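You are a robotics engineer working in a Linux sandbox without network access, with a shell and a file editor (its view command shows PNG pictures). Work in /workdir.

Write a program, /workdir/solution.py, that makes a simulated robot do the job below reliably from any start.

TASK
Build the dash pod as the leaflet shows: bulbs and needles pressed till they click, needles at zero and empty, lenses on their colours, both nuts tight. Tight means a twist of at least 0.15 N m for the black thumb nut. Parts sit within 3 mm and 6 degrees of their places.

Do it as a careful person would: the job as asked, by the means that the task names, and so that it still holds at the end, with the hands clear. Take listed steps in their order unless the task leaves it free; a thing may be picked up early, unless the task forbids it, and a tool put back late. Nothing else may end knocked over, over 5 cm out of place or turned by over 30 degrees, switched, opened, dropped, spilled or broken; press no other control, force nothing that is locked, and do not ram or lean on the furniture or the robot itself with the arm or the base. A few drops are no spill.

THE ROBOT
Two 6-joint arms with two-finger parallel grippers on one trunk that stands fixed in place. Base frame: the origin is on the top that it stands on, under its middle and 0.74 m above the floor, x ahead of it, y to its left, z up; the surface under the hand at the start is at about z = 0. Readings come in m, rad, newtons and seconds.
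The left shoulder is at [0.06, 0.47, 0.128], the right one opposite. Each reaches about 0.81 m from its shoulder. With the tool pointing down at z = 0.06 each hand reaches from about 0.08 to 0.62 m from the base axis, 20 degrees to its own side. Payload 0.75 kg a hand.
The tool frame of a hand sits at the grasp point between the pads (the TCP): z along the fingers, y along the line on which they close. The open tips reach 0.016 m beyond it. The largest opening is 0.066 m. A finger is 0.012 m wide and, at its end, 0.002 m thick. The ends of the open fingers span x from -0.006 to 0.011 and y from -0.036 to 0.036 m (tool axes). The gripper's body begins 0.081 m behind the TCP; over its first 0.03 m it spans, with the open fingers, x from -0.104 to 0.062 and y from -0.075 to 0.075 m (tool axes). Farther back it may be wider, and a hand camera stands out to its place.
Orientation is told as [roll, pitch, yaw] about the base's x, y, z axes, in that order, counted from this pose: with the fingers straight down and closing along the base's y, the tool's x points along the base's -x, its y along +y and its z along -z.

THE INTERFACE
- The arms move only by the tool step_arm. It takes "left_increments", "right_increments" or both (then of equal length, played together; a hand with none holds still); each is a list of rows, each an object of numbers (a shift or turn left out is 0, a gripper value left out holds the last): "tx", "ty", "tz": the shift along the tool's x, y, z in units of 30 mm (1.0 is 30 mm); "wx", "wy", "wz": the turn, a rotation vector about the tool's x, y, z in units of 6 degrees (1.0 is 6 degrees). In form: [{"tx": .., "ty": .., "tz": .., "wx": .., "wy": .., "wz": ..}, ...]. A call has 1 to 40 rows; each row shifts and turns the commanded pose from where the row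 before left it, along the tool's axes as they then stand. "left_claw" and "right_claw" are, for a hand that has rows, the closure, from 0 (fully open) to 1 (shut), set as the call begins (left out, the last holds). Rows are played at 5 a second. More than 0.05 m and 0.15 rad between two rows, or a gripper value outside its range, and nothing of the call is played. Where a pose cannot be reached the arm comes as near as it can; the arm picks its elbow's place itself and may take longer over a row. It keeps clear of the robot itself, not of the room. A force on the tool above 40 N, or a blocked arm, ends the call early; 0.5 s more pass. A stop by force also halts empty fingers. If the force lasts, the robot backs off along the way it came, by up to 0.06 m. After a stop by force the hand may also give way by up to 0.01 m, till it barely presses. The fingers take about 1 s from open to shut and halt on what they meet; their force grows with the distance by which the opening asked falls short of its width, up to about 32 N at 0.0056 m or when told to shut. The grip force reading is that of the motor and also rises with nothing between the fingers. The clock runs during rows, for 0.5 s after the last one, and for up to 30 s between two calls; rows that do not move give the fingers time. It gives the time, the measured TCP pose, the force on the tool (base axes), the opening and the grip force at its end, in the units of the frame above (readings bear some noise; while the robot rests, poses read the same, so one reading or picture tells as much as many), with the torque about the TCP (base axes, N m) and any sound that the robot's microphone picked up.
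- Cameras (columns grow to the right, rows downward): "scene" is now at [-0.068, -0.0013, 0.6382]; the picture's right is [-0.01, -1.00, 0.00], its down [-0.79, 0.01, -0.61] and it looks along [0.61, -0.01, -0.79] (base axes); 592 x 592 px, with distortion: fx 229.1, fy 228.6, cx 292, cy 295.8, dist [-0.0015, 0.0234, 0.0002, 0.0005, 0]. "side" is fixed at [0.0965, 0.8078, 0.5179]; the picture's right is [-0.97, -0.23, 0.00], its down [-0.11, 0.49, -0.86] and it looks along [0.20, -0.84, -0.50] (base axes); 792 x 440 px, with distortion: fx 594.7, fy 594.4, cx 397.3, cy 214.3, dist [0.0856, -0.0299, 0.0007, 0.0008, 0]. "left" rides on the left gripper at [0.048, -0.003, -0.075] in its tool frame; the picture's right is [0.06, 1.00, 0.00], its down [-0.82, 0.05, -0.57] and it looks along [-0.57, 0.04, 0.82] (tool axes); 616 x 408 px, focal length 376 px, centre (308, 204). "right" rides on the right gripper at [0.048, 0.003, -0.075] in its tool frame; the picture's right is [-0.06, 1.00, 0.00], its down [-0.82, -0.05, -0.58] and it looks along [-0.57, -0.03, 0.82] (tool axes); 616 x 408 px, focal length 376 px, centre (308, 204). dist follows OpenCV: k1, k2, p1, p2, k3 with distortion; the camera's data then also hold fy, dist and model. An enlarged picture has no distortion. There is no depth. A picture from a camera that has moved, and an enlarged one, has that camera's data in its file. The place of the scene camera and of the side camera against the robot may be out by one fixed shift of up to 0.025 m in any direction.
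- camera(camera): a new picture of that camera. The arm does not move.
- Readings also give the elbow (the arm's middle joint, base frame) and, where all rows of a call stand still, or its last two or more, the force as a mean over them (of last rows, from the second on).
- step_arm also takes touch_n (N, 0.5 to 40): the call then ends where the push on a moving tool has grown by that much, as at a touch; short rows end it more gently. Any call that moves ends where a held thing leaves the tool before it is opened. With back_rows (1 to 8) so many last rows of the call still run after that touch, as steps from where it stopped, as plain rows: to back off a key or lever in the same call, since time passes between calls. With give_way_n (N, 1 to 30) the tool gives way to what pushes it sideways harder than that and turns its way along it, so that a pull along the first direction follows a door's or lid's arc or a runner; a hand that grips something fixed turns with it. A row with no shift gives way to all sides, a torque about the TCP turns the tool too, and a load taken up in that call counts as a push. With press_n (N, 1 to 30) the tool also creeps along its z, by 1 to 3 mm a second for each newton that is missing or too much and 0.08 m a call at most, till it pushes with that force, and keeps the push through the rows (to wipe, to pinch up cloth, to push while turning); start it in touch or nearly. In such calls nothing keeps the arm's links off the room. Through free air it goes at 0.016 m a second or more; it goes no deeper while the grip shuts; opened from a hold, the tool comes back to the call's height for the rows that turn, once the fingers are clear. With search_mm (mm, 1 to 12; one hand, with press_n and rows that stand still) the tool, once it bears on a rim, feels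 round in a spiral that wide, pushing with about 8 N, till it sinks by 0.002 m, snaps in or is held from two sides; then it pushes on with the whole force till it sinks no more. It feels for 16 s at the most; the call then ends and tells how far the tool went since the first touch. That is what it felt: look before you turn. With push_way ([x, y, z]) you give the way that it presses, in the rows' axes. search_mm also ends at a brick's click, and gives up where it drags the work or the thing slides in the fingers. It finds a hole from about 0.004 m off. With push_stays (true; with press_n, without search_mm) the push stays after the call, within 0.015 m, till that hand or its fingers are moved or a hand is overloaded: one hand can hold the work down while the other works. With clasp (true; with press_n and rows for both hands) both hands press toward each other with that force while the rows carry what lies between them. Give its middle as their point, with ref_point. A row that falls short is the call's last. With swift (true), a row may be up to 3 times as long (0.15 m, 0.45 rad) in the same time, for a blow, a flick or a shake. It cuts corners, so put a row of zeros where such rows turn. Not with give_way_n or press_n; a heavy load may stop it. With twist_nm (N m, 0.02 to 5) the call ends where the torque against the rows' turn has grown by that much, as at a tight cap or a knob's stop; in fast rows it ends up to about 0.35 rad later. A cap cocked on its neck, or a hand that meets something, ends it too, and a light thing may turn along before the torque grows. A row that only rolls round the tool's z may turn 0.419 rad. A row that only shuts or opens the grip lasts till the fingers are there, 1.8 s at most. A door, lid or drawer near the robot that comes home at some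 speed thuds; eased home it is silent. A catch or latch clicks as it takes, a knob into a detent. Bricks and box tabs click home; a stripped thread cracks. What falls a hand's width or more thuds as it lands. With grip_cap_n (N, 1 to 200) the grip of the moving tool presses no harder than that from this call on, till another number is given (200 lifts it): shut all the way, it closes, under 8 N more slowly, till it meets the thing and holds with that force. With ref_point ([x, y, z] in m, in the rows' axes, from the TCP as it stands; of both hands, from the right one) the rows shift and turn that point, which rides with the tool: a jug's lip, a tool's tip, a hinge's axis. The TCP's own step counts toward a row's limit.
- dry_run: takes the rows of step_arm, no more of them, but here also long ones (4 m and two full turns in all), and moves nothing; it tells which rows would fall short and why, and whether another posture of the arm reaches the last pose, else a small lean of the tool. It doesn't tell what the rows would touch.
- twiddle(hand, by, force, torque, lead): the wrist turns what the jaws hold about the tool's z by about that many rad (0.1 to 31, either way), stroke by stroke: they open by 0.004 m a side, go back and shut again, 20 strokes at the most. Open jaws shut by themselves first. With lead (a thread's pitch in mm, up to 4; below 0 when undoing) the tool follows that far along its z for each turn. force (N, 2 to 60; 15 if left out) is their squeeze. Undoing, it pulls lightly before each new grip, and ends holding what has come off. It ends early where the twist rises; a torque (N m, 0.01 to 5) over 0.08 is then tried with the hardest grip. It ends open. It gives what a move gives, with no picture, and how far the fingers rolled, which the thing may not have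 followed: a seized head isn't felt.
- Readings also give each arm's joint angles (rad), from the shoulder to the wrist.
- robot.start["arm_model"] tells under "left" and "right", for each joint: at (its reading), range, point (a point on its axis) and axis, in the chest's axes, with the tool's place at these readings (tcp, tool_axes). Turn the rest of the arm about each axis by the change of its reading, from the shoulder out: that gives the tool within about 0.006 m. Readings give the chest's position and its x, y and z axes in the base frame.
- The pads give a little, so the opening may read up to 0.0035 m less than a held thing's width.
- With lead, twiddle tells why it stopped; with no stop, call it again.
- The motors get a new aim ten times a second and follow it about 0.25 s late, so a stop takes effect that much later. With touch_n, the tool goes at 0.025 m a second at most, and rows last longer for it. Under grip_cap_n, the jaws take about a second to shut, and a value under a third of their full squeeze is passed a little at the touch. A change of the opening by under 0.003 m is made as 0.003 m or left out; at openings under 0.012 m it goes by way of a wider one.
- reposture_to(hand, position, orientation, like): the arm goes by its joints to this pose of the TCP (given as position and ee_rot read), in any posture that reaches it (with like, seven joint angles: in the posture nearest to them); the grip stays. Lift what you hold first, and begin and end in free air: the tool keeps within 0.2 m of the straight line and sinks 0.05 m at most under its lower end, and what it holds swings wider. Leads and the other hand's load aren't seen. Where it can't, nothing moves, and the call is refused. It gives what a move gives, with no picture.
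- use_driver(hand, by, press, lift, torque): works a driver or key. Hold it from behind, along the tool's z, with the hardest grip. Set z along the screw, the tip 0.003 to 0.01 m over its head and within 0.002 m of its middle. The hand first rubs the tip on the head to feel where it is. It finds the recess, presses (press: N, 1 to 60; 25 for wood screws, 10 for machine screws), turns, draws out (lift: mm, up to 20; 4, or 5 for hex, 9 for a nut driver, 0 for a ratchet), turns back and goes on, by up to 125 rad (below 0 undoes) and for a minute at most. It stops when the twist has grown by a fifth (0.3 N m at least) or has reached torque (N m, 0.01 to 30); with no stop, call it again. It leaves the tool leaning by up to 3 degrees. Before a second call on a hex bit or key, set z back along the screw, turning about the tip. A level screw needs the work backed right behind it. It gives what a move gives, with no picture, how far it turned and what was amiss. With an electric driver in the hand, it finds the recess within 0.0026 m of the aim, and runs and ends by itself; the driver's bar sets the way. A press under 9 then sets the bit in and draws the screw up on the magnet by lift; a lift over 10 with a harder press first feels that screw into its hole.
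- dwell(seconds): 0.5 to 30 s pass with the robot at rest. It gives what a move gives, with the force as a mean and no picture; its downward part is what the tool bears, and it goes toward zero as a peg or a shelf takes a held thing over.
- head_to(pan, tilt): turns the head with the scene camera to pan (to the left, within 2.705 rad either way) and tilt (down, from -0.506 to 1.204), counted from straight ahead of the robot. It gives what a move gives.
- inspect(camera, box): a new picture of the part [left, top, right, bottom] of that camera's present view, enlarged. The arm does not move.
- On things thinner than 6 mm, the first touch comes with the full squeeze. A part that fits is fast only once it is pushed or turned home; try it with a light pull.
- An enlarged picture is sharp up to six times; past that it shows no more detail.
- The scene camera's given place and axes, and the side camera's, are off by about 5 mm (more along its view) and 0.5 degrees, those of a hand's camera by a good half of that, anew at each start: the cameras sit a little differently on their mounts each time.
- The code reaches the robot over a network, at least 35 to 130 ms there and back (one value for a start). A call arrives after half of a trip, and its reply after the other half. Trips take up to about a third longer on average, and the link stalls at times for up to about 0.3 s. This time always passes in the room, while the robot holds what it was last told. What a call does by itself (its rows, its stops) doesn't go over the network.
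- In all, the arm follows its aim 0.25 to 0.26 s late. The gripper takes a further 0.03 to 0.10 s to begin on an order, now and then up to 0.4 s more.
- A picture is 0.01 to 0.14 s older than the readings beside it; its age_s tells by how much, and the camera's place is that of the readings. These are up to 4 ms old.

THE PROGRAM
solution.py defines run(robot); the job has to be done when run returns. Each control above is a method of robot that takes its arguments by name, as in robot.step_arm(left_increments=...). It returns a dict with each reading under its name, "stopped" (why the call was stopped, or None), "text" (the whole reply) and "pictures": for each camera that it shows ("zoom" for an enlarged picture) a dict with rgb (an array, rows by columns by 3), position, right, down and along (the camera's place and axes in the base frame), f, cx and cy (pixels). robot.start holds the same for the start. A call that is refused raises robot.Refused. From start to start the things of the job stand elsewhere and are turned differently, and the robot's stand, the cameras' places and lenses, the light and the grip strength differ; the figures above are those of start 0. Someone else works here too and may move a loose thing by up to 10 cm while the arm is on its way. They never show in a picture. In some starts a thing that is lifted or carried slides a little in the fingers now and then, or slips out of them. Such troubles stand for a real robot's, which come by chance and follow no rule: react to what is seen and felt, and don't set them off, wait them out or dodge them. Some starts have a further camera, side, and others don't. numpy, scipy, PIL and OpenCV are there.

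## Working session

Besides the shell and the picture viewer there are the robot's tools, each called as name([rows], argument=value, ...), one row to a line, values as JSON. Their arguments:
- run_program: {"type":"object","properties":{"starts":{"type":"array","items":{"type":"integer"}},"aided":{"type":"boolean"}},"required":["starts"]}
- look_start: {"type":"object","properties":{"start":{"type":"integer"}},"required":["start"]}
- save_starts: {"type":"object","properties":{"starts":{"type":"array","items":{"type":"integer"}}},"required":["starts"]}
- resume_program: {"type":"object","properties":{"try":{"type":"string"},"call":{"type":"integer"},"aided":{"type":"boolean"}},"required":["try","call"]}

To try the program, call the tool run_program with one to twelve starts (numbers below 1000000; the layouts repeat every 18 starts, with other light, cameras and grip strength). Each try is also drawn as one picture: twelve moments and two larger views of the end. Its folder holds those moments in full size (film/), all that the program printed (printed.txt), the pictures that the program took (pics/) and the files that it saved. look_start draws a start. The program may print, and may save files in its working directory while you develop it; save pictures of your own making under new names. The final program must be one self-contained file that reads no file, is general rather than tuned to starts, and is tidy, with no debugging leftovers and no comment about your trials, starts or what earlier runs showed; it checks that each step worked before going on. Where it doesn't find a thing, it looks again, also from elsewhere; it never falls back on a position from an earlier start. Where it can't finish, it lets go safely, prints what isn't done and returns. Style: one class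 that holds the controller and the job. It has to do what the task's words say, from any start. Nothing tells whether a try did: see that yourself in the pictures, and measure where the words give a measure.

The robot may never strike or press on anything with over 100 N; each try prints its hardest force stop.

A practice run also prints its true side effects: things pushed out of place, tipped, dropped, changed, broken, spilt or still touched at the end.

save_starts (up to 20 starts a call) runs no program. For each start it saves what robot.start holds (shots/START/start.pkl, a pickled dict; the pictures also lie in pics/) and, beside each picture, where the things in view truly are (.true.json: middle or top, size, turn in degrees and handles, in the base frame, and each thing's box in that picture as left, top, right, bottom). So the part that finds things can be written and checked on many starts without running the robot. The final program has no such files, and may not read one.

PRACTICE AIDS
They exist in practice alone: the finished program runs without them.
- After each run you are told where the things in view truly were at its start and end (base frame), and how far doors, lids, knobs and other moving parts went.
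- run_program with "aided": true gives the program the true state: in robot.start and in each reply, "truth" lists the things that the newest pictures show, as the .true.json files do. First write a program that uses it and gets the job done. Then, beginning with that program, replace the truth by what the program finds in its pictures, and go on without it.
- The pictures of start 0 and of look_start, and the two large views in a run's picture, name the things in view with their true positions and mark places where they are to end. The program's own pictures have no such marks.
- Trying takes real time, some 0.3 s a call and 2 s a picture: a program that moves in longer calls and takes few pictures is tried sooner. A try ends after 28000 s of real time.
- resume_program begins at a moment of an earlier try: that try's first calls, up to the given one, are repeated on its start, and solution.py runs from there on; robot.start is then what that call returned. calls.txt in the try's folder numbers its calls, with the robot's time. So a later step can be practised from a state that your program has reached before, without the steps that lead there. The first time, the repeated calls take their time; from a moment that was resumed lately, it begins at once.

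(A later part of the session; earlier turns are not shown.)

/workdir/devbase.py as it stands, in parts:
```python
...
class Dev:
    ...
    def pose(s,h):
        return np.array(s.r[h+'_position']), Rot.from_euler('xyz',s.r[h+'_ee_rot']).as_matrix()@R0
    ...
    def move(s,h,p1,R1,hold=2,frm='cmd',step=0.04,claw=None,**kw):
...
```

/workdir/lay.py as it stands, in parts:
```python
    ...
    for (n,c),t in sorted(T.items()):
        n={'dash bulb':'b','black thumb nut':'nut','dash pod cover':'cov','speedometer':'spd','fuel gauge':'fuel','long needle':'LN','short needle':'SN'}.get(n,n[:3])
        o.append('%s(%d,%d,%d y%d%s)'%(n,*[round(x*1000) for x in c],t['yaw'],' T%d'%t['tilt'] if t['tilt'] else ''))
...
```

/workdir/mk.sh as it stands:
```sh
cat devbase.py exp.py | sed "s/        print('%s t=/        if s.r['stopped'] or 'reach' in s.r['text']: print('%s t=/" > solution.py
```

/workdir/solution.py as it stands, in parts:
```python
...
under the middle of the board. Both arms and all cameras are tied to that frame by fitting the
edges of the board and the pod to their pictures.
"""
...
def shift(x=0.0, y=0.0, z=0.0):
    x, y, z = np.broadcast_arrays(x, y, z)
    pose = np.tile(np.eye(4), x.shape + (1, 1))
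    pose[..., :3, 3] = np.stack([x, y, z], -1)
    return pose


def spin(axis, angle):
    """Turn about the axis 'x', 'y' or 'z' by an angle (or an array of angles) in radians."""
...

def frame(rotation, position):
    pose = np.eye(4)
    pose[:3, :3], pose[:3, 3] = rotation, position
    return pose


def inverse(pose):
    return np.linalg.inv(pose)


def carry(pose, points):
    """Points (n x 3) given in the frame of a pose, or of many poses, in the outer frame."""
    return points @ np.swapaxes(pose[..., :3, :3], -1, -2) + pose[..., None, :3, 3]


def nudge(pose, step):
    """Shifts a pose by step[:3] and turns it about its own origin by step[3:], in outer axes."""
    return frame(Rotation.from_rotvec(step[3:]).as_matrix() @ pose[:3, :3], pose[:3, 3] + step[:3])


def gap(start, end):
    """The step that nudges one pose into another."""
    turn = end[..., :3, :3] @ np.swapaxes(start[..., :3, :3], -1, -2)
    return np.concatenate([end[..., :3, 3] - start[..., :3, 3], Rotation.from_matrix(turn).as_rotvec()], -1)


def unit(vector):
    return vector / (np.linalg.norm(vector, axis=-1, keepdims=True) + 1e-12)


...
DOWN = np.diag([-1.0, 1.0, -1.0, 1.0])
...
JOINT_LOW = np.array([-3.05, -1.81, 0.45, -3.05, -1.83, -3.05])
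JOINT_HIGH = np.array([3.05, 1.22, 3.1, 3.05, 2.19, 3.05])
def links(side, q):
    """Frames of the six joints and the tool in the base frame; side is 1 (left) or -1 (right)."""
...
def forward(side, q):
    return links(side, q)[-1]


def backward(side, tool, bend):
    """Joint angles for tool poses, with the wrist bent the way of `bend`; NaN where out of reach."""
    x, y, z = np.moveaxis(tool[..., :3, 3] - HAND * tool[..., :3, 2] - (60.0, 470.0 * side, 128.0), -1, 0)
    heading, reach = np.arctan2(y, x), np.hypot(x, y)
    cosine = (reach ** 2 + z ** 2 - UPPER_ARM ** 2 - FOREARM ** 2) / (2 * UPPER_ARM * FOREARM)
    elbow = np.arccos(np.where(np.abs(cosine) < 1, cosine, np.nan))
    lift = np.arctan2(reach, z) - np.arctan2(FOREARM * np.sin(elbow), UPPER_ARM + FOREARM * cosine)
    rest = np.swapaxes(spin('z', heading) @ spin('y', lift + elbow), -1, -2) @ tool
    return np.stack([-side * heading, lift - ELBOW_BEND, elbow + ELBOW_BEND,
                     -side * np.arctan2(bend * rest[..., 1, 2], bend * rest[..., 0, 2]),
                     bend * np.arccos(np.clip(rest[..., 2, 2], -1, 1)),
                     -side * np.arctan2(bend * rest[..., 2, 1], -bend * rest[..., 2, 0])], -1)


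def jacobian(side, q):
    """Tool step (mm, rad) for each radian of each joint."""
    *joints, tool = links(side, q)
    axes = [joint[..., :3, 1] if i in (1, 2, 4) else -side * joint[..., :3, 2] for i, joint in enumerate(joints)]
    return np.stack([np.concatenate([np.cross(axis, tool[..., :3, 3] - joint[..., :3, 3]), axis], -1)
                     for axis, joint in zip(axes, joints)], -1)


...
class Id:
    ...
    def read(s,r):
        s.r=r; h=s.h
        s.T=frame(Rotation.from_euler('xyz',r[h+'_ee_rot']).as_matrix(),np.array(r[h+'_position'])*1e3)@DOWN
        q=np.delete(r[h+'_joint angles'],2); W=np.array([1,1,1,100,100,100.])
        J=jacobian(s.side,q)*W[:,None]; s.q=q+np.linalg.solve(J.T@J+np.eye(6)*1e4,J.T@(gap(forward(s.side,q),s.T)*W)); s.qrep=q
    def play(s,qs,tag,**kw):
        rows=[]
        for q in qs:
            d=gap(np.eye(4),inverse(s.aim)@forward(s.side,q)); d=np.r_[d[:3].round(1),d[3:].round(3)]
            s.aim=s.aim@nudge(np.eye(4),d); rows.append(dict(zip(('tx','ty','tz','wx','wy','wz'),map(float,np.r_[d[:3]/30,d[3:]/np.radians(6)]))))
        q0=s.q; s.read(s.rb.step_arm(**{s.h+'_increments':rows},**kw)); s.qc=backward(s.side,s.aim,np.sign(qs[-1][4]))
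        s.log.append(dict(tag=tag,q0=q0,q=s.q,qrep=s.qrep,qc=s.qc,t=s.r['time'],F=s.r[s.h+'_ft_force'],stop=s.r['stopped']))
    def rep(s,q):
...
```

```bash
cd /workdir
cat > src/11_arm.py <<'E'
def gravity_torques(side, q):
    """Torque (N m) that the arm's weight puts on each joint."""
    *joints, tool = links(side, q)
    elbow, wrist = joints[2][..., :3, 3], joints[4][..., :3, 3]
    weights = [(8.0, elbow), (4.4, wrist), (7.4, tool[..., :3, 3] - 90 * tool[..., :3, 2])]
    torques = []
    for i, joint in enumerate(joints):
        axis = joint[..., :3, 1] if i in (1, 2, 4) else -side * joint[..., :3, 2]
        lever = sum(weight * (place - joint[..., :3, 3]) for weight, place in weights[min(max(i - 1, 0), 2):])
        torques.append((axis[..., 1] * lever[..., 0] - axis[..., 0] * lever[..., 1]) / 1000)
    return np.stack(torques, -1)


# The errors of an arm: where the bench lies (6), joint offsets (6), sag of the joints (6), the
# place of the hand on the wrist (3), and what is left over in the present posture (6).
ERROR_SPREAD = np.r_[25, 25, 2, 0.002, 0.002, 0.03, [0.04] * 6, 0, 0.003, 0.005, 0.01, 0.01, 0,
                     [1.0] * 3, [0.2] * 3, [0.0008] * 3]


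def true_pose(arm, q, errors=None):
    """Where the tool really is, in the bench frame, when the joints read q."""
    errors = arm.errors if errors is None else errors
    bent = q + errors[6:12] + errors[12:18] * gravity_torques(arm.side, q)
    return nudge(np.eye(4), errors[:6]) @ arm.base @ forward(arm.side, bent) @ hand_error(errors)


def hand_error(errors):
    return nudge(shift(*errors[18:21]), errors[21:27])


def joints_for(arm, tool, bend):
    """What the joints have to read for the tool to be at these poses of the bench frame."""
    base = nudge(np.eye(4), arm.errors[:6]) @ arm.base
    q = backward(arm.side, inverse(base) @ tool @ inverse(hand_error(arm.errors)), bend) - arm.errors[6:12]
    return q - arm.errors[12:18] * gravity_torques(arm.side, q)


def in_range(q, margin=0.0):
    """Whether postures keep clear of the joints' ends and of the straight wrist."""
    return np.all((q > JOINT_LOW + margin) & (q < JOINT_HIGH - margin), -1) & (np.abs(q[..., 4]) > 0.2 + margin)


# A joint stays behind its aim by a sag and by friction, both of which grow with its load.
STIFFNESS = np.array([43.0, 265.0, 227.0, 10.4, 37.0, 10.4])
LAG_GUESS = np.r_[[0.0] * 6, [-0.4] * 6, 0.0018, 0.005, 0.004, 0.0025, 0.0028, 0.0018, [0.3] * 6]
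LAG_SPREAD = np.r_[0.0005, 0.003, 0.003, 0.001, 0.001, 0.001, [0.35] * 6,
                   0.0007, 0.003, 0.002, 0.001, 0.001, 0.001, [0.2] * 6]


def lag_terms(side, q, way):
    """The matrix that turns an arm's lag figures into each joint's lag when it moves that way."""
    load = gravity_torques(side, q) / STIFFNESS
    return np.hstack([np.eye(6), np.diag(load), np.diag(way), np.diag(way * np.abs(load))])


def kalman(mean, spread, terms, surprise, noise):
    gain = np.linalg.solve(terms @ spread @ terms.T + noise, terms @ spread).T
    spread = spread - gain @ terms @ spread
    return mean + gain @ surprise, (spread + spread.T) / 2


E
cat > src/20_bench.py <<'E'
# ---------------------------------------------------------------- the bench

BOARD_TOP, POD_FLOOR, SOCKET_TOP, WALL_TOP, STUD_TOP = 12.0, 26.0, 34.0, 38.0, 76.0
SOCKETS = [(-27.0, 51.0), (-27.0, 17.0), (-27.0, -17.0), (-27.0, -51.0), (6.0, -17.0)]
STUDS = [(26.0, 96.0), (26.0, -96.0)]
RINGS = {'speedometer': (26.0, 26.0, 30.2, np.pi / 2), 'fuel gauge': (32.0, -50.0, 20.2, -np.pi / 2)}
RACK_HOLES = [(-100.0, 145.0 + 40 * i) for i in range(5)]
MAP_CORNER, MAP_SHAPE = np.array([-400.0, -650.0]), (800, 1300)


def ring(x, y, radius, count=24, start=0.0, end=2 * np.pi):
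    angle = np.linspace(start, end, count + 1)
    return np.c_[x + radius * np.cos(angle), y + radius * np.sin(angle)]


def box(x0, x1, y0, y1):
    return np.array([(x0, y0), (x1, y0), (x1, y1), (x0, y1), (x0, y0)], float)


def pod_outline(inset=0.0):
    """The rounded trapezium of the pod's wall."""
    corners = [(-25.7, -57.8, -180, -100.7), (47.8, -71.7, -100.7, 0), (47.8, 71.7, 0, 100.7), (-25.7, 57.8, 100.7, 180)]
    line = np.vstack([ring(x, y, 18.3 - inset, 6, *np.radians([start, end])) for x, y, start, end in corners])
    return np.vstack([line, line[:1]])


def edge_points(line, z, contrast, spacing):
    """Rows of place, tangent and contrast (1: lighter on the left, -1: darker, 0: either) along a line."""
    line = np.c_[line, np.full(len(line), z)] if line.shape[1] == 2 else line
    rows = []
    for a, b in zip(line, line[1:]):
        count = max(1, int(np.linalg.norm(b - a) / spacing))
        rows += [np.r_[a + (b - a) * (i + 0.5) / count, unit(b - a), contrast] for i in range(count)]
    return np.array(rows)


def circle_points(x, y, z, radius, contrast, count, start=0.0, end=2 * np.pi):
    angle = start + (end - start) * (np.arange(count) + 0.5) / count
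    cos, sin, one = np.cos(angle), np.sin(angle), np.ones(count)
    return np.c_[x + radius * cos, y + radius * sin, z * one, -sin, cos, 0 * one, contrast * one]


def bench_edges():
    edges = [edge_points(box(-139.3, 139.3, -349.3, 349.3), BOARD_TOP, 1, 10),
             edge_points(box(-58.6, 77.7, -112.5, 112.5), 19.8, 0, 7),
             edge_points(box(-112.45, -87.5, 132.5, 317.4), 19.8, 1, 8),
             edge_points(box(-131.1, -112.9, -60.25, 60.25), 12.2, 1, 6),
             edge_points(pod_outline(), WALL_TOP, 1, 5), edge_points(pod_outline(3.5), WALL_TOP, -1, 5)]
    for x, y in SOCKETS:
        edges += [circle_points(x, y, 33.25, 7.5, 0, 16), circle_points(x, y, 32.75, 4.37, -1, 12)]
    edges += [circle_points(x, y, 26.25, 12.37, 0, 24) for x, y in SOCKETS[:4]]
    for x, y, radius, notch in RINGS.values():
        edges += [circle_points(x, y, 33.0, radius + wall, contrast, int(1.4 * radius), notch + 0.25, notch + 6.03)
                  for wall, contrast in ((0.0, -1), (3.33, 1))]
    edges += [circle_points(x, y, 38.1, 9.56, 1, 16) for x, y in STUDS]
    edges += [circle_points(x, y, 20.3, 4.2, 1, 10) for x in (-47.95, 68.1) for y in (-103.0, 103.0)]
    edges += [circle_points(x, y, 19.8, 4.4, -1, 10) for x, y in RACK_HOLES]
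    return np.vstack(edges)


def paint(heights, outline, top):
    """Sets a height map (one cell to the mm) to a height within an outline."""
    cv2.fillPoly(heights, [np.round((outline - MAP_CORNER)[:, ::-1] * 16).astype(np.int32)], float(top), shift=4)


def height_at(heights, points):
    cell = np.clip(np.rint(points[..., :2] - MAP_CORNER).astype(np.int32), 0, np.array(MAP_SHAPE) - 1)
    return heights[cell[..., 0], cell[..., 1]]


def bench_heights():
    heights = np.zeros(MAP_SHAPE, np.float32)
    shapes = [(box(-139, 139, -349, 349), BOARD_TOP), (box(-112, -88, 133, 317), 19.8), (box(-70, 88, -30, 30), 19.8),
              (box(-16, 35, -123, 123), 19.8), (box(-58, 77, -112, 112), 19.8),
              (pod_outline(0.4), WALL_TOP), (pod_outline(3.6), POD_FLOOR)]
    for x, y, radius, _ in RINGS.values():
        shapes += [(ring(x, y, radius + 2.9, 48), 33.0), (ring(x, y, radius, 48), POD_FLOOR)]
    for x, y in SOCKETS:
        shapes += [(ring(x, y, 7.0), 33.25), (ring(x, y, 4.6), POD_FLOOR)]
    for x, y in STUDS:
        shapes += [(ring(x, y, 9.0), WALL_TOP), (ring(x, y, 4.0), STUD_TOP)]
    for outline, top in shapes:
        paint(heights, outline, top)
    return heights


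BENCH_EDGES, BENCH_HEIGHTS = bench_edges(), bench_heights()


E
cat > src/30_view.py <<'E'
# ---------------------------------------------------------------- pictures

# Corners of a finger in the tool frame, y counted from its pad outward.
FINGER = np.array([(8.4, -0.1, 15.9), (-1.7, -0.1, 15.9), (8.4, 1.55, 15.9), (-1.7, 1.55, 15.9),
                   (16.2, 4.0, -25), (-16.1, 4.0, -25), (16.2, 20.5, -25), (-16.1, 20.5, -25),
                   (28.0, 6.0, -45), (-25.0, 6.0, -45), (28.0, 26.0, -45), (-25.0, 26.0, -45),
                   (28.0, 6.0, -62), (-28.0, 6.0, -62), (28.0, 26.0, -62), (-28.0, 26.0, -62)])


def on_fingers(points, width):
    """Points given from a pad outward, on each of the two fingers."""
    return [(points + (0, width / 2, 0)) * (1, way, 1) for way in (1, -1)]


def finger_edges(width):
    """The edges by which the fingers stand out in the picture of their own hand's camera."""
    near, far, outer = FINGER[:3]
    lines = np.array([(near + 0.1 * (far - near), near + 0.9 * (far - near)),
                      (far + 0.03 * (FINGER[5] - far), far + 0.7 * (FINGER[5] - far)),
                      (outer + 0.03 * (FINGER[6] - outer), outer + 0.55 * (FINGER[6] - outer))])
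    return np.vstack([edge_points(line, None, 0, 1.0) for finger in on_fingers(lines, width) for line in finger])


def given_pose(picture):
    axes = np.array([picture['right'], picture['down'], picture['along']]).T
    return frame(Rotation.from_matrix(axes).as_matrix(), np.array(picture['position']) * 1000)


def make_view(picture, pose):
    image = cv2.GaussianBlur(np.asarray(picture['rgb'], np.float32), (0, 0), 0.7)
    return Record(image=image, pose=pose, f=picture['f'], centre=np.array([picture['cx'], picture['cy']]) - 0.5,
                  covered=np.zeros(image.shape[:2], np.uint8))


def project(view, points):
    local = (points - view.pose[:3, 3]) @ view.pose[:3, :3]
    return view.centre + view.f * local[..., :2] / np.maximum(local[..., 2:], 1.0)


def cover_up(view, points, margin):
    """Marks the part of a view that is hidden by the solid with these corners."""
    hull = cv2.convexHull(np.clip(project(view, points), -9000, 9000).astype(np.int32))
    cv2.fillConvexPoly(view.covered, hull, 1)
    cv2.polylines(view.covered, [hull], True, 1, max(1, int(2 * margin)))


def sample(image, pixels):
    flat = pixels.reshape(-1, 2).astype(np.float32)
    padded = np.vstack([flat, np.zeros((-len(flat) % 256, 2), np.float32)]).reshape(-1, 256, 2)
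    values = cv2.remap(image, padded, None, cv2.INTER_LINEAR, borderMode=cv2.BORDER_REPLICATE)
    return values.reshape(-1, *image.shape[2:])[:len(flat)].reshape(pixels.shape[:-1] + image.shape[2:])


def in_picture(view, points):
    pixels, size = project(view, points), np.array(view.covered.shape[::-1])
    cell = np.clip(pixels, 0, size - 1).astype(np.int32)
    return np.all((pixels > 4) & (pixels < size - 5), -1) & (view.covered[cell[..., 1], cell[..., 0]] == 0)


def unhidden(view, points, heights):
    """Whether nothing on the height map stands between points and the camera."""
    rise = np.r_[np.arange(1.5, 20, 0.8), np.arange(20, 76, 2.0)]
    ray = view.pose[:3, 3] - points
    share = np.minimum(rise / np.maximum(ray[:, 2:], 1.0), 1.0)
    track = points[:, None] + ray[:, None] * share[..., None]
    return np.all(height_at(heights, track) < track[..., 2], 1)


def find_edges(view, edges, reach):
    """For points of a model: the nearby edge in the picture, its normal, and how clear it is."""
    pixels = project(view, edges[:, :3])
    along = unit(project(view, edges[:, :3] + 0.1 * edges[:, 3:6]) - pixels)
    normal = np.c_[along[:, 1], -along[:, 0]]
    steps = np.arange(-reach - 1.5, reach + 1.6, 0.5)
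    track = pixels[:, None] + normal[:, None] * steps[:, None]
    profile = sum(sample(view.image, track + k * along[:, None]) for k in (-1, 0, 1)) / 3
    slope = profile[:, 2:] - profile[:, :-2]
    strength = np.sqrt((slope ** 2).mean(2)) * (edges[:, 6:] * slope.sum(2) >= 0)
    before, here, after, steps = strength[:, :-2], strength[:, 1:-1], strength[:, 2:], steps[2:-2]
    score = ((here >= before) & (here > after)) * np.minimum(here, 12) * np.exp(-0.5 * (steps / (0.8 * reach)) ** 2)
    best = np.arange(len(edges)), score.argmax(1)
    peak = np.clip(0.5 * (before[best] - after[best]) / (before[best] - 2 * here[best] + after[best] - 1e-6), -1, 1)
    found = pixels + normal * (steps[best[1]] + 0.5 * peak)[:, None]
    return found, normal, np.clip((here[best] - 2.5) / 8, 0, 1) * (score[best] > 0)


def pixel_terms(view, points, normal, pivot):
    """How far points go along their normals in the picture when they are nudged about a pivot."""
    local = (points - view.pose[:3, 3]) @ view.pose[:3, :3]
    slope = np.c_[normal, -(normal * local[:, :2]).sum(1) / local[:, 2]] * view.f / local[:, 2:] @ view.pose[:3, :3].T
    return np.c_[slope, np.cross(points - pivot, slope)]


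def fit_camera(view, edges, heights, spread, reaches):
    """Moves a view's camera till known edges lie on the picture's.

    Returns the share of the edges that were met and the information that they give on its pose.
    """
    guess, prior = view.pose, np.linalg.inv(spread)
    for reach in reaches:
        shown = edges[in_picture(view, edges[:, :3])]
        shown = shown if heights is None else shown[unhidden(view, shown[:, :3], heights)]
        if len(shown) < 20:
            view.pose = guess
            return 0.0, None
        found, normal, clear = find_edges(view, shown, reach)
        for _ in range(3):
            miss = ((found - project(view, shown[:, :3])) * normal).sum(1)
            weight = clear / (1 + (miss / (0.25 * reach)) ** 2) ** 2
            terms = -pixel_terms(view, shown[:, :3], normal, view.pose[:3, 3])
            information = terms.T @ (terms * weight[:, None])
            pull = terms.T @ (weight * miss) + prior @ gap(view.pose, guess)
            view.pose = nudge(view.pose, np.linalg.solve(information + prior, pull))
    return float((clear * (np.abs(miss) < 0.4 * reach)).mean()), information


def search_bench(view, reach, turn):
    """The shift and turn of the bench, from where a view expects it, that fits the picture best."""
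    cell, span = 2.0, int(reach / 2.0)
    edges = BENCH_EDGES[(BENCH_EDGES[:, 6] != 0) & (np.abs(BENCH_EDGES[:, 1]) < 140)]
    x, y = np.meshgrid(*[np.arange(-span - 110, span + 111) * cell] * 2, indexing='ij')
    plane = np.stack([x, y, np.full(x.shape, WALL_TOP)], -1)
    blurred = cv2.GaussianBlur(view.image.mean(2), (0, 0), 0.4 * cell * view.f / np.linalg.norm(view.pose[:3, 3]))
    slopes = np.array(np.gradient(sample(blurred, project(view, plane))))
    slopes = (slopes / (np.linalg.norm(slopes, axis=0) + 5) * in_picture(view, plane)).astype(np.float32)
    windows = np.lib.stride_tricks.sliding_window_view(slopes, (2 * span + 1,) * 2, axis=(1, 2))
    eye, best = view.pose[:3, 3], (-np.inf, None)
    for angle in np.arange(-turn, turn + 1e-6, 0.025):
        for scale in (0.94, 0.97, 1.0, 1.03, 1.06):
            points = carry(spin('z', angle), edges[:, :3])
            points = eye + (points - eye) * (eye[2] - WALL_TOP) / (eye[2] - points[:, 2:])
            cells = np.clip(np.rint(points[:, :2] * scale / cell).astype(int) + 110, 0, 220)
            normals = (carry(spin('z', angle + np.pi / 2), edges[:, 3:6]) * edges[:, 6:]).astype(np.float32)
            score = sum(normal[0] * windows[0, i, j] + normal[1] * windows[1, i, j]
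                        for normal, (i, j) in zip(normals, cells))
            if score.max() > best[0]:
                place = np.r_[(np.array(np.unravel_index(score.argmax(), score.shape)) - span) * cell, WALL_TOP]
                best = score.max(), shift(*eye + (place - eye) / scale) @ shift(z=-WALL_TOP) @ spin('z', angle)
    return best[1]


E
cat > src/50_ctrl.py <<'E'
# ---------------------------------------------------------------- the controller

class Trouble(Exception):
    """A step went wrong in a way that calls for a fresh look and another try."""


class DashPodBuilder:
    def __init__(self, robot):
        self.robot = robot
        self.arms = [Record(name=name, side=side, base=None, mount=None, held=None, aim=None, aim_q=None,
                            errors=np.zeros(27), doubt=np.diag(ERROR_SPREAD ** 2), seen_at=None,
                            lag=LAG_GUESS.copy(), lag_doubt=np.diag(LAG_SPREAD ** 2))
                     for name, side in (('left', 1), ('right', -1))]
        self.heights = BENCH_HEIGHTS
        self.scene = None
        self.take_in(robot.start)
        for arm in self.arms:
            arm.aim, arm.aim_q = arm.reading, arm.q
            arm.mount = inverse(arm.reading) @ given_pose(robot.start['pictures'][arm.name])

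    # ------------------------------------------------------------ moving

    def take_in(self, reply):
        """Keeps the readings of a reply."""
        self.reply = reply
        for arm in self.arms:
            turn = Rotation.from_euler('xyz', reply[arm.name + '_ee_rot']).as_matrix()
            arm.reading = frame(turn, np.array(reply[arm.name + '_position']) * 1000) @ DOWN
            q = np.delete(reply[arm.name + '_joint angles'], 2)
            scale = np.array([10, 10, 10, 1000, 1000, 1000])
            terms, miss = jacobian(arm.side, q) * scale[:, None], gap(forward(arm.side, q), arm.reading) * scale
            arm.q = q + np.linalg.solve(terms.T @ terms + 1e6 * np.eye(6), terms.T @ miss)
            arm.width = reply[arm.name + '_width'] * 1000
            arm.force = np.array(reply.get(arm.name + '_mean force') or reply[arm.name + '_ft_force'])

    @staticmethod
    def tool(arm):
        return true_pose(arm, arm.q)

    def play(self, arm, aims, **options):
        """Gives the joints these aims, one for each row."""
        for first in range(0, len(aims), 40):
            rows = []
            for q in aims[first:first + 40]:
                step = gap(np.eye(4), inverse(arm.aim) @ forward(arm.side, q))
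                step = np.r_[step[:3].round(1), step[3:].round(3)] * (q is not arm.aim_q)
                arm.aim, arm.aim_q = arm.aim @ nudge(np.eye(4), step), q
                values = np.r_[step[:3] / 30, step[3:] / np.radians(6)]
                rows.append(dict(zip(('tx', 'ty', 'tz', 'wx', 'wy', 'wz'), values.tolist())))
            self.take_in(self.robot.step_arm(**{arm.name + '_increments': rows}, **options))
            if self.reply['stopped'] or any('out of reach' in key for key in self.reply):
                arm.aim, arm.aim_q = arm.reading, arm.q
                raise Trouble('the %s arm was stopped: %s' % (arm.name, self.reply['stopped'] or 'out of reach'))

    def follow(self, arm, path, rest=1):
        """Leads the joints through postures, each joint with its aim ahead by what it lags."""
        way, last, aims = np.zeros(6), arm.q, []
        for q in path:
            before, way = way, np.where(np.abs(q - last) > 0.0002, np.sign(q - last), way)
            lag = lag_terms(arm.side, q, way) @ arm.lag
            if not aims:
                aims.append(last + lag)
            aims.append(q + lag)
            moved, last = q - last, q
        start = arm.q
        self.play(arm, aims + aims[-1:] * rest)
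        self.learn_lag(arm, start, way, (np.abs(moved) > 0.0004) & ((arm.q - start) * way > 0.002))

    def learn_lag(self, arm, start, way, sliding):
        """Brings the lag figures up to date from the joints that slid till the end of a move."""
        if sliding.any():
            drift = 0.002 ** 2 * min(1.0, np.abs(arm.q - start).max() / 0.3 + 0.05)
            arm.lag_doubt[[1, 2], [1, 2]] += drift
            terms = lag_terms(arm.side, arm.q, way)[sliding]
            scatter = jacobian(arm.side, arm.q) / np.array([0.6, 0.6, 0.6, 0.004, 0.004, 0.004])[:, None]
            noise = np.linalg.inv(scatter.T @ scatter + np.eye(6) / 0.01 ** 2) + np.eye(6) * 0.0008 ** 2
            surprise = (arm.aim_q - arm.q)[sliding] - terms @ arm.lag
            arm.lag, arm.lag_doubt = kalman(arm.lag, arm.lag_doubt, terms, surprise, noise[np.ix_(sliding, sliding)])

    def glide(self, arm, goal, pace=12.0):
        """Takes the tool along a straight line, by up to `pace` mm in a row."""
        start = self.tool(arm)
        step = gap(start, goal)
        count = int(max(np.linalg.norm(step[:3]), 250 * np.linalg.norm(step[3:])) / pace) + 1
        shares = np.arange(1, count + 1) / count
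        path = joints_for(arm, np.array([nudge(start, step * share) for share in shares]), np.sign(arm.q[4]))
        if not in_range(path, -0.05).all():
            raise Trouble('the %s arm cannot go straight to its goal' % arm.name)
        self.follow(arm, path)

    def settle(self, arm, goal, tolerance, point=(0, 0, 0), tries=8):
        """Corrects the tool till a point that rides on it is within a tolerance of its goal."""
        for _ in range(tries):
            tool = self.tool(arm)
            miss = gap(tool @ shift(*point), goal @ shift(*point))
            if np.linalg.norm(miss[:3] * (1, 1, 0.5)) < tolerance and np.linalg.norm(miss[3:]) < 0.012 + tolerance / 100:
                return
            self.follow(arm, [joints_for(arm, goal, np.sign(arm.q[4]))])

    def swing(self, arm, q):
        """Takes the arm by its joints to a posture, through free air."""
        aim_q = q + lag_terms(arm.side, q, np.sign(q - arm.q)) @ arm.lag
        aim, start = forward(arm.side, aim_q), arm.q
        self.take_in(self.robot.reposture_to(
            hand=arm.name, position=(aim[:3, 3] / 1000).tolist(), like=np.insert(aim_q, 2, 0).tolist(),
            orientation=Rotation.from_matrix((aim @ DOWN)[:3, :3]).as_euler('xyz').tolist()))
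        arm.aim, arm.aim_q = aim, aim_q
        if self.reply['stopped'] or np.abs(arm.q - q).max() > 0.15:
            arm.aim, arm.aim_q = arm.reading, arm.q
            raise Trouble('the %s arm did not get to its posture' % arm.name)
        self.learn_lag(arm, start, np.sign(q - start), np.abs(q - start) > 0.1)

    def jaws(self, arm, width, rows=None, **options):
        rows = rows or 2 + int(abs(width - arm.width) / 14)
        self.play(arm, [arm.aim_q] * rows, **{arm.name + '_claw': float(np.clip(1 - width / 66, 0, 1))}, **options)

    # ------------------------------------------------------------ looking

    def snap(self, camera, box=None):
        if box is None:
            return self.robot.camera(camera=camera)['pictures'][camera]
        return self.robot.inspect(camera=camera, box=[float(edge) for edge in box])['pictures']['zoom']

    def hand_view(self, arm, box=None):
        tool = self.tool(arm)
        view = make_view(self.snap(arm.name, box), tool @ arm.mount)
        for finger in on_fingers(FINGER, arm.width):
            cover_up(view, carry(tool, finger), view.f / 100)
        return view

    def camera_terms(self, arm, q):
        """How the pose of a hand's camera changes with each error of its arm."""
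        camera, small = true_pose(arm, q) @ arm.mount, 1e-3 * ERROR_SPREAD + 1e-9
        moved = np.array([true_pose(arm, q, arm.errors + change) @ arm.mount for change in np.diag(small)])
        return camera, gap(camera, moved).T / small

    def forget_posture(self, arm, q):
        """What was left over in the last posture holds the less, the farther the arm has gone."""
        keep = 0.0 if arm.seen_at is None else np.exp(-np.linalg.norm(q - arm.seen_at) / 0.6)
        fade = np.r_[np.ones(21), np.full(6, keep)]
        arm.errors = arm.errors * fade
        arm.doubt = arm.doubt * np.outer(fade, fade) + np.diag(ERROR_SPREAD ** 2 * (1 - fade ** 2))
        arm.seen_at = q

    def learn_errors(self, arm, q, camera, information):
        self.forget_posture(arm, q)
        expected, terms = self.camera_terms(arm, q)
        noise = np.linalg.inv(information + np.diag([1e-4] * 3 + [10.0] * 3)) + np.diag([0.05] * 3 + [2e-4] * 3) ** 2
        arm.errors, arm.doubt = kalman(arm.errors, arm.doubt, terms, gap(expected, camera), noise)

    def look(self, arm):
        """A picture from a hand; the edges of the bench in it correct the model of the arm."""
        self.forget_posture(arm, arm.q)
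        view = self.hand_view(arm)
        expected, terms = self.camera_terms(arm, arm.q)
        doubt = np.sqrt(np.diag(terms @ arm.doubt @ terms.T))
        if doubt[:3].max() > 2.5:
            view.pose = inverse(search_bench(view, min(90, 15 + 3 * doubt[:3].max()), min(0.15, 3 * doubt[5]))) @ expected
        loose = np.diag(np.r_[1 + 2 * doubt[:3], 0.004 + 2 * doubt[3:]]) ** 2
        view.share, information = fit_camera(view, BENCH_EDGES, self.heights, loose, (7, 5, 3, 2, 2))
        view.sighting = (arm.q, view.pose, information) if view.share > 0.3 else None
        self.note(arm, view, expected)
        if view.sighting:
            self.learn_errors(arm, *view.sighting)
        view.pose = self.tool(arm) @ arm.mount
        return view

    def note(self, *a): pass

    def fit_mount(self, arm):
        """Finds where a hand's camera sits from the fingers in its picture."""
        poses, informations = [], []
        prior = np.diag([4, 4, 4, 0.004, 0.004, 0.004]) ** 2
        for width in (30.0, 66.0):
            self.jaws(arm, width, rows=6)
            view = make_view(self.snap(arm.name), poses[-1] if poses else arm.mount)
            share, information = fit_camera(view, finger_edges(arm.width), None, prior, (16, 12, 8, 5, 3, 2, 2))
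            print(arm.name, 'mount', share, gap(arm.mount, view.pose) * [1, 1, 1, 1e3, 1e3, 1e3])
            poses.append(view.pose)
            informations.append(information)
        pull = sum(information @ gap(arm.mount, pose) for information, pose in zip(informations, poses))
        arm.mount = nudge(arm.mount, np.linalg.solve(sum(informations) + np.linalg.inv(prior) / 9, pull))

    def scene_view(self, low, high):
        """An enlarged picture from the head of the part of the bench between two corners."""
        corners = np.array([(x, y, z) for x in (low[0], high[0]) for y in (low[1], high[1]) for z in (0, 50)])
        pixels = project(self.scene, corners)
        middle, half = (pixels.min(0) + pixels.max(0)) / 2, np.ptp(pixels, axis=0).max() / 2
        limit = np.array(self.scene.covered.shape[::-1])
        middle = np.clip(middle, half, limit - half)
        return make_view(self.snap('scene', np.r_[middle - half, middle + half]), self.scene.pose)

    def find_bench(self):
        """Finds the bench with the head's camera and makes it the frame of everything."""
        picture = self.snap('scene')
        given = given_pose(picture)
        self.scene = make_view(picture, shift(x=-320.0) @ given)
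        view = self.scene_view((-200, -260), (200, 260))
        self.scene.pose = inverse(search_bench(view, 170, 0.2)) @ view.pose
        for half, spread in ((360, 20.0), (150, 8.0)):
            view = self.scene_view((-140, -half), (140, half))
            prior = np.diag([spread] * 3 + [spread / 1000] * 3) ** 2
            share, _ = fit_camera(view, BENCH_EDGES, self.heights, prior, (9, 7, 5, 3, 2, 2))
            self.scene.pose = view.pose
            print('scene', share, (view.pose @ inverse(given))[:3, 3])
        if share < 0.3:
            raise Trouble('the pod is not to be seen')
        base = self.scene.pose @ inverse(given)
        middle = inverse(base)[:3, 3]
        for arm in self.arms:
            arm.base = spin('z', np.arctan2(base[1, 0], base[0, 0])) @ shift(-middle[0], -middle[1])

E
cat > devx.py <<'E'
import pickle,time
np.set_printoptions(precision=2,suppress=True,linewidth=200)
def park_q(arm): return backward(arm.side,shift(200,560*arm.side,230)@spin('z',.55*arm.side)@DOWN,1)
def view_pose(arm,target,dist,az,elev,flip=0):
    """tool pose so that the camera looks at target from direction (az: heading of view, elev)"""
    along=np.array([np.cos(az)*np.cos(elev),np.sin(az)*np.cos(elev),-np.sin(elev)]); right=np.array([np.sin(az),-np.cos(az),0])
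    cam=frame(np.c_[right,np.cross(along,right),along],np.array(target)-dist*along)@spin('z',flip)
    return cam@inverse(arm.mount)
class Dev(DashPodBuilder):
    def __init__(s,robot):
        super().__init__(robot); s.log=[]; s.t0=time.time()
    def note(s,arm,view,expected):
        print(arm.name,'look share %.2f'%view.share,gap(expected,view.pose)*[1,1,1,1e3,1e3,1e3],'q',arm.q)
        if view.sighting: s.log.append(dict(kind='sight',arm=arm.name,s=view.sighting,mount=arm.mount,base=arm.base))
    def keep(s,view,tag,**k):
        s.log.append(dict(kind='view',tag=tag,image=np.clip(view.image,0,255).astype(np.uint8),pose=view.pose,f=view.f,centre=view.centre,**k))
    def save(s): pickle.dump(s.log,open('log.pkl','wb'))
E
cat > exp.py <<'E'
def run(robot):
    d=Dev(robot); rng=np.random.default_rng(0)
    for a in d.arms: d.swing(a,park_q(a))
    d.find_bench()
    try:
      for a in d.arms:
        d.swing(a,joints_for(a,shift(-130,40*a.side,190)@spin('z',-.3*a.side)@DOWN,1))
        d.fit_mount(a); n=0; last=None
        while n<26:
            T=view_pose(a,(rng.uniform(-30,30),rng.uniform(-50,50)+(0 if n<14 else a.side*rng.uniform(0,250)),30),rng.uniform(200,260),rng.uniform(-3.14,3.14),rng.uniform(.6,2.1))
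            q=joints_for(a,T,rng.choice([1,1,-1]))
            if not in_range(q,.1) or T[2,3]<130 or T[0,3]>60 or T[2,2]>-.6 or abs(q[3])>2.4: continue
            ps=true_pose(a,a.q+np.linspace(0,1,12)[:,None]*(q-a.q))
            if ps[:,2,3].min()<120 or ps[:,0,3].max()>90 or ps[:,0,3].min()<-200: continue
            d.swing(a,q); print('   miss',gap(d.tool(a),T)*[1,1,1,1e3,1e3,1e3]); d.play(a,[a.aim_q]*3); d.look(a); n+=1
        print(a.errors*np.r_[1,1,1,[1e3]*15,1,1,1,1,1,1,1e3,1e3,1e3],'\n',a.lag*np.r_[[1e3]*6,[1]*6,[1e3]*6,[1]*6])
        d.swing(a,joints_for(a,shift(-130,140*a.side,230)@spin('z',-.3*a.side)@DOWN,1))
        d.swing(a,park_q(a))
    finally: d.save()
E
echo 'cat src/*.py devx.py exp.py > solution.py' > mk.sh; sh mk.sh
cat > t.py <<'E'
exec(open('solution.py').read())
import time
L=pickle.load(open('runs/005_start7/log.pkl','rb'))
for e in [e for e in L if e['tag']=='full'][::12]:
    v=make_view(e['pic'],shift(-330,-20)@given_pose(e['pic'])); t=time.time(); v.pose=inverse(search_bench(v,90,.15))@v.pose; p=v.pose; t=time.time()-t
    s,_=fit_camera(v,BENCH_EDGES,BENCH_HEIGHTS,np.diag([50]*3+[.1]*3)**2,(7,5,3,2,2)); print(t,s,gap(p,v.pose))
E
python3 t.py
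```

```text
0.41438817977905273 0.6859829425811768 [-5.31 -1.55 -6.34 -0.   -0.01  0.01]
0.39923524856567383 0.8302400708198547 [-11.43  -6.14  -6.22   0.02  -0.05   0.01]
0.394031286239624 0.8156277537345886 [-9.39 -2.29  8.54  0.03 -0.05 -0.01]
0.3963899612426758 0.7096403241157532 [-8.95  4.67  4.09 -0.02 -0.05  0.01]
0.39757442474365234 0.67923504114151 [-14.25   9.36  -0.61  -0.03  -0.05  -0.04]
```

run_program(starts=[22,25])

```text
start 22: the program ran to its end; ended at 218 s after 176 calls; force stops 0; side effects: none; picture: runs/015_start22/film.png
truly, at the start (base frame, m): green lamp lens middle [0.33, 0.313, 0.027], turned 5.0 degrees; blue lamp lens middle [0.315, 0.2, 0.027], turned -90.0 degrees; red lamp lens middle [0.368, 0.413, 0.01], turned 1.0 degrees; orange lamp lens middle [0.315, 0.252, 0.027], turned -90.0 degrees; speedometer middle [0.41, 0.233, 0.027], turned -90.0 degrees; fuel gauge middle [0.448, 0.31, 0.027], turned 88.0 degrees; dash pod cover middle [0.411, -0.198, 0.034], turned -90.0 degrees; dash bulb middle [0.249, 0.383, 0.018], turned 1.0 degrees; dash bulb middle [0.219, 0.318, 0.018], turned 15.0 degrees; dash bulb middle [0.278, 0.248, 0.018], turned -123.0 degrees; dash bulb middle [0.214, 0.267, 0.018], turned 51.0 degrees; dash bulb middle [0.213, 0.181, 0.018], turned -2.0 degrees; long needle middle [0.249, -0.124, 0.017], turned -90.0 degrees; short needle middle [0.286, -0.166, 0.017], turned -89.0 degrees; black thumb nut middle [0.259, -0.282, 0.019], turned 44.0 degrees; black thumb nut middle [0.305, -0.299, 0.019], turned -36.0 degrees
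truly, at the end (base frame, m): green lamp lens middle [0.33, 0.313, 0.027], turned 5.0 degrees; blue lamp lens middle [0.315, 0.2, 0.027], turned -90.0 degrees; red lamp lens middle [0.368, 0.413, 0.01], turned 1.0 degrees; orange lamp lens middle [0.315, 0.252, 0.027], turned -90.0 degrees; speedometer middle [0.41, 0.233, 0.027], turned -90.0 degrees; fuel gauge middle [0.448, 0.31, 0.027], turned 88.0 degrees; dash pod cover middle [0.411, -0.198, 0.034], turned -90.0 degrees; dash bulb middle [0.249, 0.383, 0.018], turned 1.0 degrees; dash bulb middle [0.219, 0.318, 0.018], turned 15.0 degrees; dash bulb middle [0.278, 0.248, 0.018], turned -123.0 degrees; dash bulb middle [0.214, 0.267, 0.018], turned 51.0 degrees; dash bulb middle [0.213, 0.181, 0.018], turned -2.0 degrees; long needle middle [0.249, -0.124, 0.017], turned -90.0 degrees; short needle middle [0.286, -0.166, 0.017], turned -89.0 degrees; black thumb nut middle [0.259, -0.282, 0.019], turned 44.0 degrees; black thumb nut middle [0.305, -0.299, 0.019], turned -36.0 degrees
 0.35  0.13  0.09 -3.45 -1.8 ]
right look share 0.22 [ 1.11  0.29  0.42  2.43 -1.53  6.35] q [ 1.05  0.7   0.81 -0.18  1.45 -2.47]
   miss [ 0.09  0.41  0.44  2.51  1.33 -1.01]
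right look share 0.86 [-0.86 -0.49 -0.45 -0.22  4.61 -2.26] q [0.83 0.66 0.92 0.77 1.3  1.74]
   miss [-0.79 -0.23 -0.71 -1.17  1.53  1.06]
right look share 0.27 [-0.18  0.28 -1.1  -4.47  8.44 -0.63] q [ 1.1   0.67  0.92 -0.46  1.4  -1.96]
   miss [-0.41  0.44  2.85  2.9  -2.22 -0.13]
right look share 0.86 [-1.87 -0.36  0.14  4.6  -2.75  0.13] q [0.9  0.69 0.93 0.59 1.18 1.95]
   miss [-1.35 -0.04 -0.79 -4.29  1.38  0.17]
right look share 0.51 [ 2.57  0.56  0.6   4.13 -1.59  3.68] q [0.73 0.34 1.45 0.45 1.33 1.41]
   miss [-0.35  0.79  0.37  0.68 -1.46  2.73]
right look share 0.18 [ 0.13 -0.6   0.28  3.38 -2.37 -6.33] q [ 1.16 -0.    2.   -0.98  0.79 -1.71]
   miss [ 0.57 -0.55  0.26  0.2  -1.44 -4.97]
right look share 0.12 [ 0.14  0.04  2.11  0.02 -2.54  0.43] q [ 1.24  0.78  0.69 -0.53  1.44 -2.04]
   miss [-0.06  0.85 -0.22  1.22 -2.42  3.04]
right look share 0.54 [-0.9   0.24 -1.   -0.99  4.77  2.37] q [ 1.01  0.18  1.61 -0.64  1.51 -1.41]
   miss [-0.16  0.81  0.44 -0.54 -0.38  3.36]
right look share 0.26 [ 0.11 -1.39  0.21  1.59 -4.81 -4.96] q [ 1.18 -0.09  2.07  2.18 -0.9   1.47]
   miss [-0.06  0.46  0.54 -0.14  2.08  5.69]
right look share 0.30 [ 1.7   0.79  0.66 -0.17 -4.25  5.63] q [0.88 0.42 1.33 0.12 1.25 2.27]
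   miss [-0.38  0.02 -0.3  -3.46  5.73  6.89]
right look share 0.11 [-0.2  -0.01  0.4   0.96  1.01 -0.03] q [ 1.19  0.52  1.26 -0.68  1.56 -1.37]
   miss [-1.81  2.23 -0.33 -1.95  1.49  1.4 ]
right look share 0.15 [-1.26 -0.1  -0.37 -1.24  4.76  1.37] q [ 0.84  0.47  1.21 -0.33  1.8  -0.99]
   miss [-1.15 -0.47 -0.72 -5.11  6.43 -1.05]
right look share 0.89 [-0.08  0.47 -0.    4.39 -8.05  2.08] q [0.89 0.6  0.9  0.39 1.28 2.17]
   miss [-0.73  0.72 -0.07 -2.3   1.41  3.87]
right look share 0.86 [ 4.12  1.34 -0.43 -1.02 15.31 -4.07] q [0.63 0.75 0.71 0.76 1.91 1.27]
   miss [ 0.91  0.56  1.39  3.74 -2.67 -1.91]
right look share 0.18 [ 0.8  -1.08  0.1  -2.88 -3.17 -0.75] q [0.72 0.11 1.87 0.72 0.83 1.75]
[  48.28  -13.59    0.94   -3.53  -10.73 -102.79   70.71   18.02  -51.47  -25.45   15.14   -8.84    0.     -1.01    8.68  -21.85    3.85    0.      0.87    0.69   -6.76    0.01    0.03   -0.01
   -0.07    0.08    0.14] 
 [ 0.33 -1.37 -0.    0.46  0.65  0.25 -0.4  -0.7  -0.42 -0.09 -0.24 -0.4   2.33  5.56  3.29  2.48  2.66  3.25  0.3   0.3   0.18  0.06  0.03  0.3 ]

start 25: the program ran to its end; ended at 227 s after 176 calls; force stops 0; side effects: none; picture: runs/015_start25/film.png
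truly, at the start (base frame, m): green lamp lens middle [0.424, 0.26, 0.027], turned -6.0 degrees; blue lamp lens middle [0.315, 0.15, 0.027], turned -90.0 degrees; red lamp lens middle [0.417, 0.334, 0.027], turned -154.0 degrees; orange lamp lens middle [0.314, 0.231, 0.027], turned 79.0 degrees; speedometer middle [0.41, 0.183, 0.027], turned -90.0 degrees; fuel gauge middle [0.291, 0.337, 0.027], turned -97.0 degrees; dash pod cover middle [0.411, -0.248, 0.034], turned -90.0 degrees; dash bulb middle [0.25, 0.295, 0.025], turned -90.0 degrees; dash bulb middle [0.25, 0.255, 0.025], turned -90.0 degrees; dash bulb middle [0.25, 0.215, 0.025], turned -90.0 degrees; dash bulb middle [0.227, 0.161, 0.018], turned 8.0 degrees; dash bulb middle [0.25, 0.135, 0.025], turned -90.0 degrees; long needle middle [0.251, -0.147, 0.017], turned -171.0 degrees; short needle middle [0.288, -0.247, 0.017], turned 139.0 degrees; black thumb nut middle [0.191, -0.266, 0.012], turned 88.0 degrees; black thumb nut middle [0.321, -0.339, 0.019], turned -111.0 degrees
truly, at the end (base frame, m): green lamp lens middle [0.424, 0.26, 0.027], turned -6.0 degrees; blue lamp lens middle [0.315, 0.15, 0.027], turned -90.0 degrees; red lamp lens middle [0.417, 0.334, 0.027], turned -154.0 degrees; orange lamp lens middle [0.314, 0.231, 0.027], turned 79.0 degrees; speedometer middle [0.41, 0.183, 0.027], turned -90.0 degrees; fuel gauge middle [0.291, 0.337, 0.027], turned -97.0 degrees; dash pod cover middle [0.411, -0.248, 0.034], turned -90.0 degrees; dash bulb middle [0.25, 0.295, 0.025], turned -90.0 degrees; dash bulb middle [0.25, 0.255, 0.025], turned -90.0 degrees; dash bulb middle [0.25, 0.215, 0.025], turned -90.0 degrees; dash bulb middle [0.227, 0.161, 0.018], turned 8.0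 degrees; dash bulb middle [0.25, 0.135, 0.025], turned -90.0 degrees; long needle middle [0.251, -0.147, 0.017], turned -171.0 degrees; short needle middle [0.288, -0.247, 0.017], turned 139.0 degrees; black thumb nut middle [0.191, -0.266, 0.012], turned 88.0 degrees; black thumb nut middle [0.321, -0.339, 0.019], turned -111.0 degrees
3.1    1.44 -11.61   6.83]
right look share 0.08 [-0.45 -0.25 -0.58 -0.32  2.8   3.44] q [ 1.25  0.46  1.36  2.34 -1.39  1.79]
   miss [-0.72 -1.19 -1.22 -6.81  6.64 -3.42]
right look share 0.14 [-0.12  0.35 -2.26  1.27  1.23  0.47] q [0.92 0.66 0.88 0.27 1.69 1.15]
   miss [-0.96 -0.59 -1.31 -6.27  6.23  3.45]
right look share 0.15 [-0.51  0.67 -1.15 -2.85  5.01 -4.08] q [ 1.03  0.47  1.23 -0.49  1.27 -1.85]
   miss [-0.14 -0.08 -0.5  -0.64 -2.27  4.18]
right look share 0.19 [-0.01 -0.03  2.55 -2.73 -0.77  0.74] q [0.64 0.24 1.57 0.43 1.35 1.43]
   miss [-0.02  0.61 -0.06 -0.24 -1.82  0.47]
right look share 0.86 [ -0.69   1.74  -1.83  -4.32 -12.54   1.09] q [0.73 0.76 0.76 0.71 1.79 1.39]
   miss [-0.34  0.1  -0.46 -6.39 -0.4   0.15]
right look share 0.18 [-0.11 -1.65 -1.03  4.81  3.13 -8.41] q [ 1.05 -0.14  2.13 -1.    0.72 -1.69]
   miss [ 0.59 -0.31  0.51  4.12  4.76 -2.37]
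right look share 0.09 [ 0.25 -0.4  -0.89 -4.35  0.02  2.46] q [ 1.18  0.53  1.13 -0.58  1.28 -1.87]
   miss [-0.42 -0.68 -0.75 -2.03 -0.04 -0.1 ]
right look share 0.14 [-0.04  0.61  0.16  1.87 -0.24  0.66] q [ 0.91  0.04  1.77 -0.69  1.43 -1.35]
   miss [-0.29 -0.24 -0.05  1.56  3.71 -0.59]
right look share 0.13 [-0.02 -0.9   0.44  3.73 -2.45 -0.68] q [ 1.06 -0.24  2.19  2.16 -0.77  1.47]
   miss [ 0.41 -0.21  0.65 -2.75 -4.6   6.22]
right look share 0.14 [-1.24  1.45 -2.25  1.52 -7.81  0.16] q [0.42 0.19 1.7  1.02 1.2  1.47]
   miss [ 0.76 -0.    0.12  2.15 -2.04  5.4 ]
right look share 0.90 [  0.01   0.74   0.82 -15.76   4.6   -1.94] q [ 0.87  0.73  0.65 -0.11  1.86 -1.16]
   miss [-0.84 -0.47  0.01 -0.93 -1.04  1.09]
right look share 0.12 [ 0.68 -0.05  0.17  0.18 -3.   -0.28] q [ 0.75  0.32  1.42 -0.38  1.69 -0.93]
   miss [ 0.51  0.78 -0.09  2.08 -3.01 -2.54]
right look share 0.00 [ 0.  0.  0.  0. -0. -0.] q [ 0.5   0.45  1.32  0.01  2.06 -0.  ]
   miss [-0.32  0.44 -0.7   0.8   2.12 -4.77]
right look share 0.18 [-1.14 -0.31 -1.82 -3.27 -3.56 -3.9 ] q [0.82 0.46 1.12 0.42 1.27 2.17]
   miss [-0.44  0.65  0.36  1.71  3.27  0.28]
right look share 0.16 [ 0.19  0.46 -1.41 -1.1  -0.37  1.5 ] q [0.56 0.61 0.92 0.7  1.91 1.23]
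[  -6.52   23.12   -1.78    0.22    6.41   -0.22  -37.09    7.95   -7.08  -24.98  -13.64 -131.48    0.     -0.21    2.54   55.87   36.75    0.      3.14   -1.72    2.06    0.      0.      0.
   -0.      0.      0.  ] 
 [-0.16 -1.37 -0.61  0.12  0.95  0.16 -0.4  -0.7  -0.47 -0.11 -0.18 -0.4   1.35  4.57  3.64  2.82  2.65  3.14  0.3   0.35  0.22  0.    0.17  0.3 ]
```

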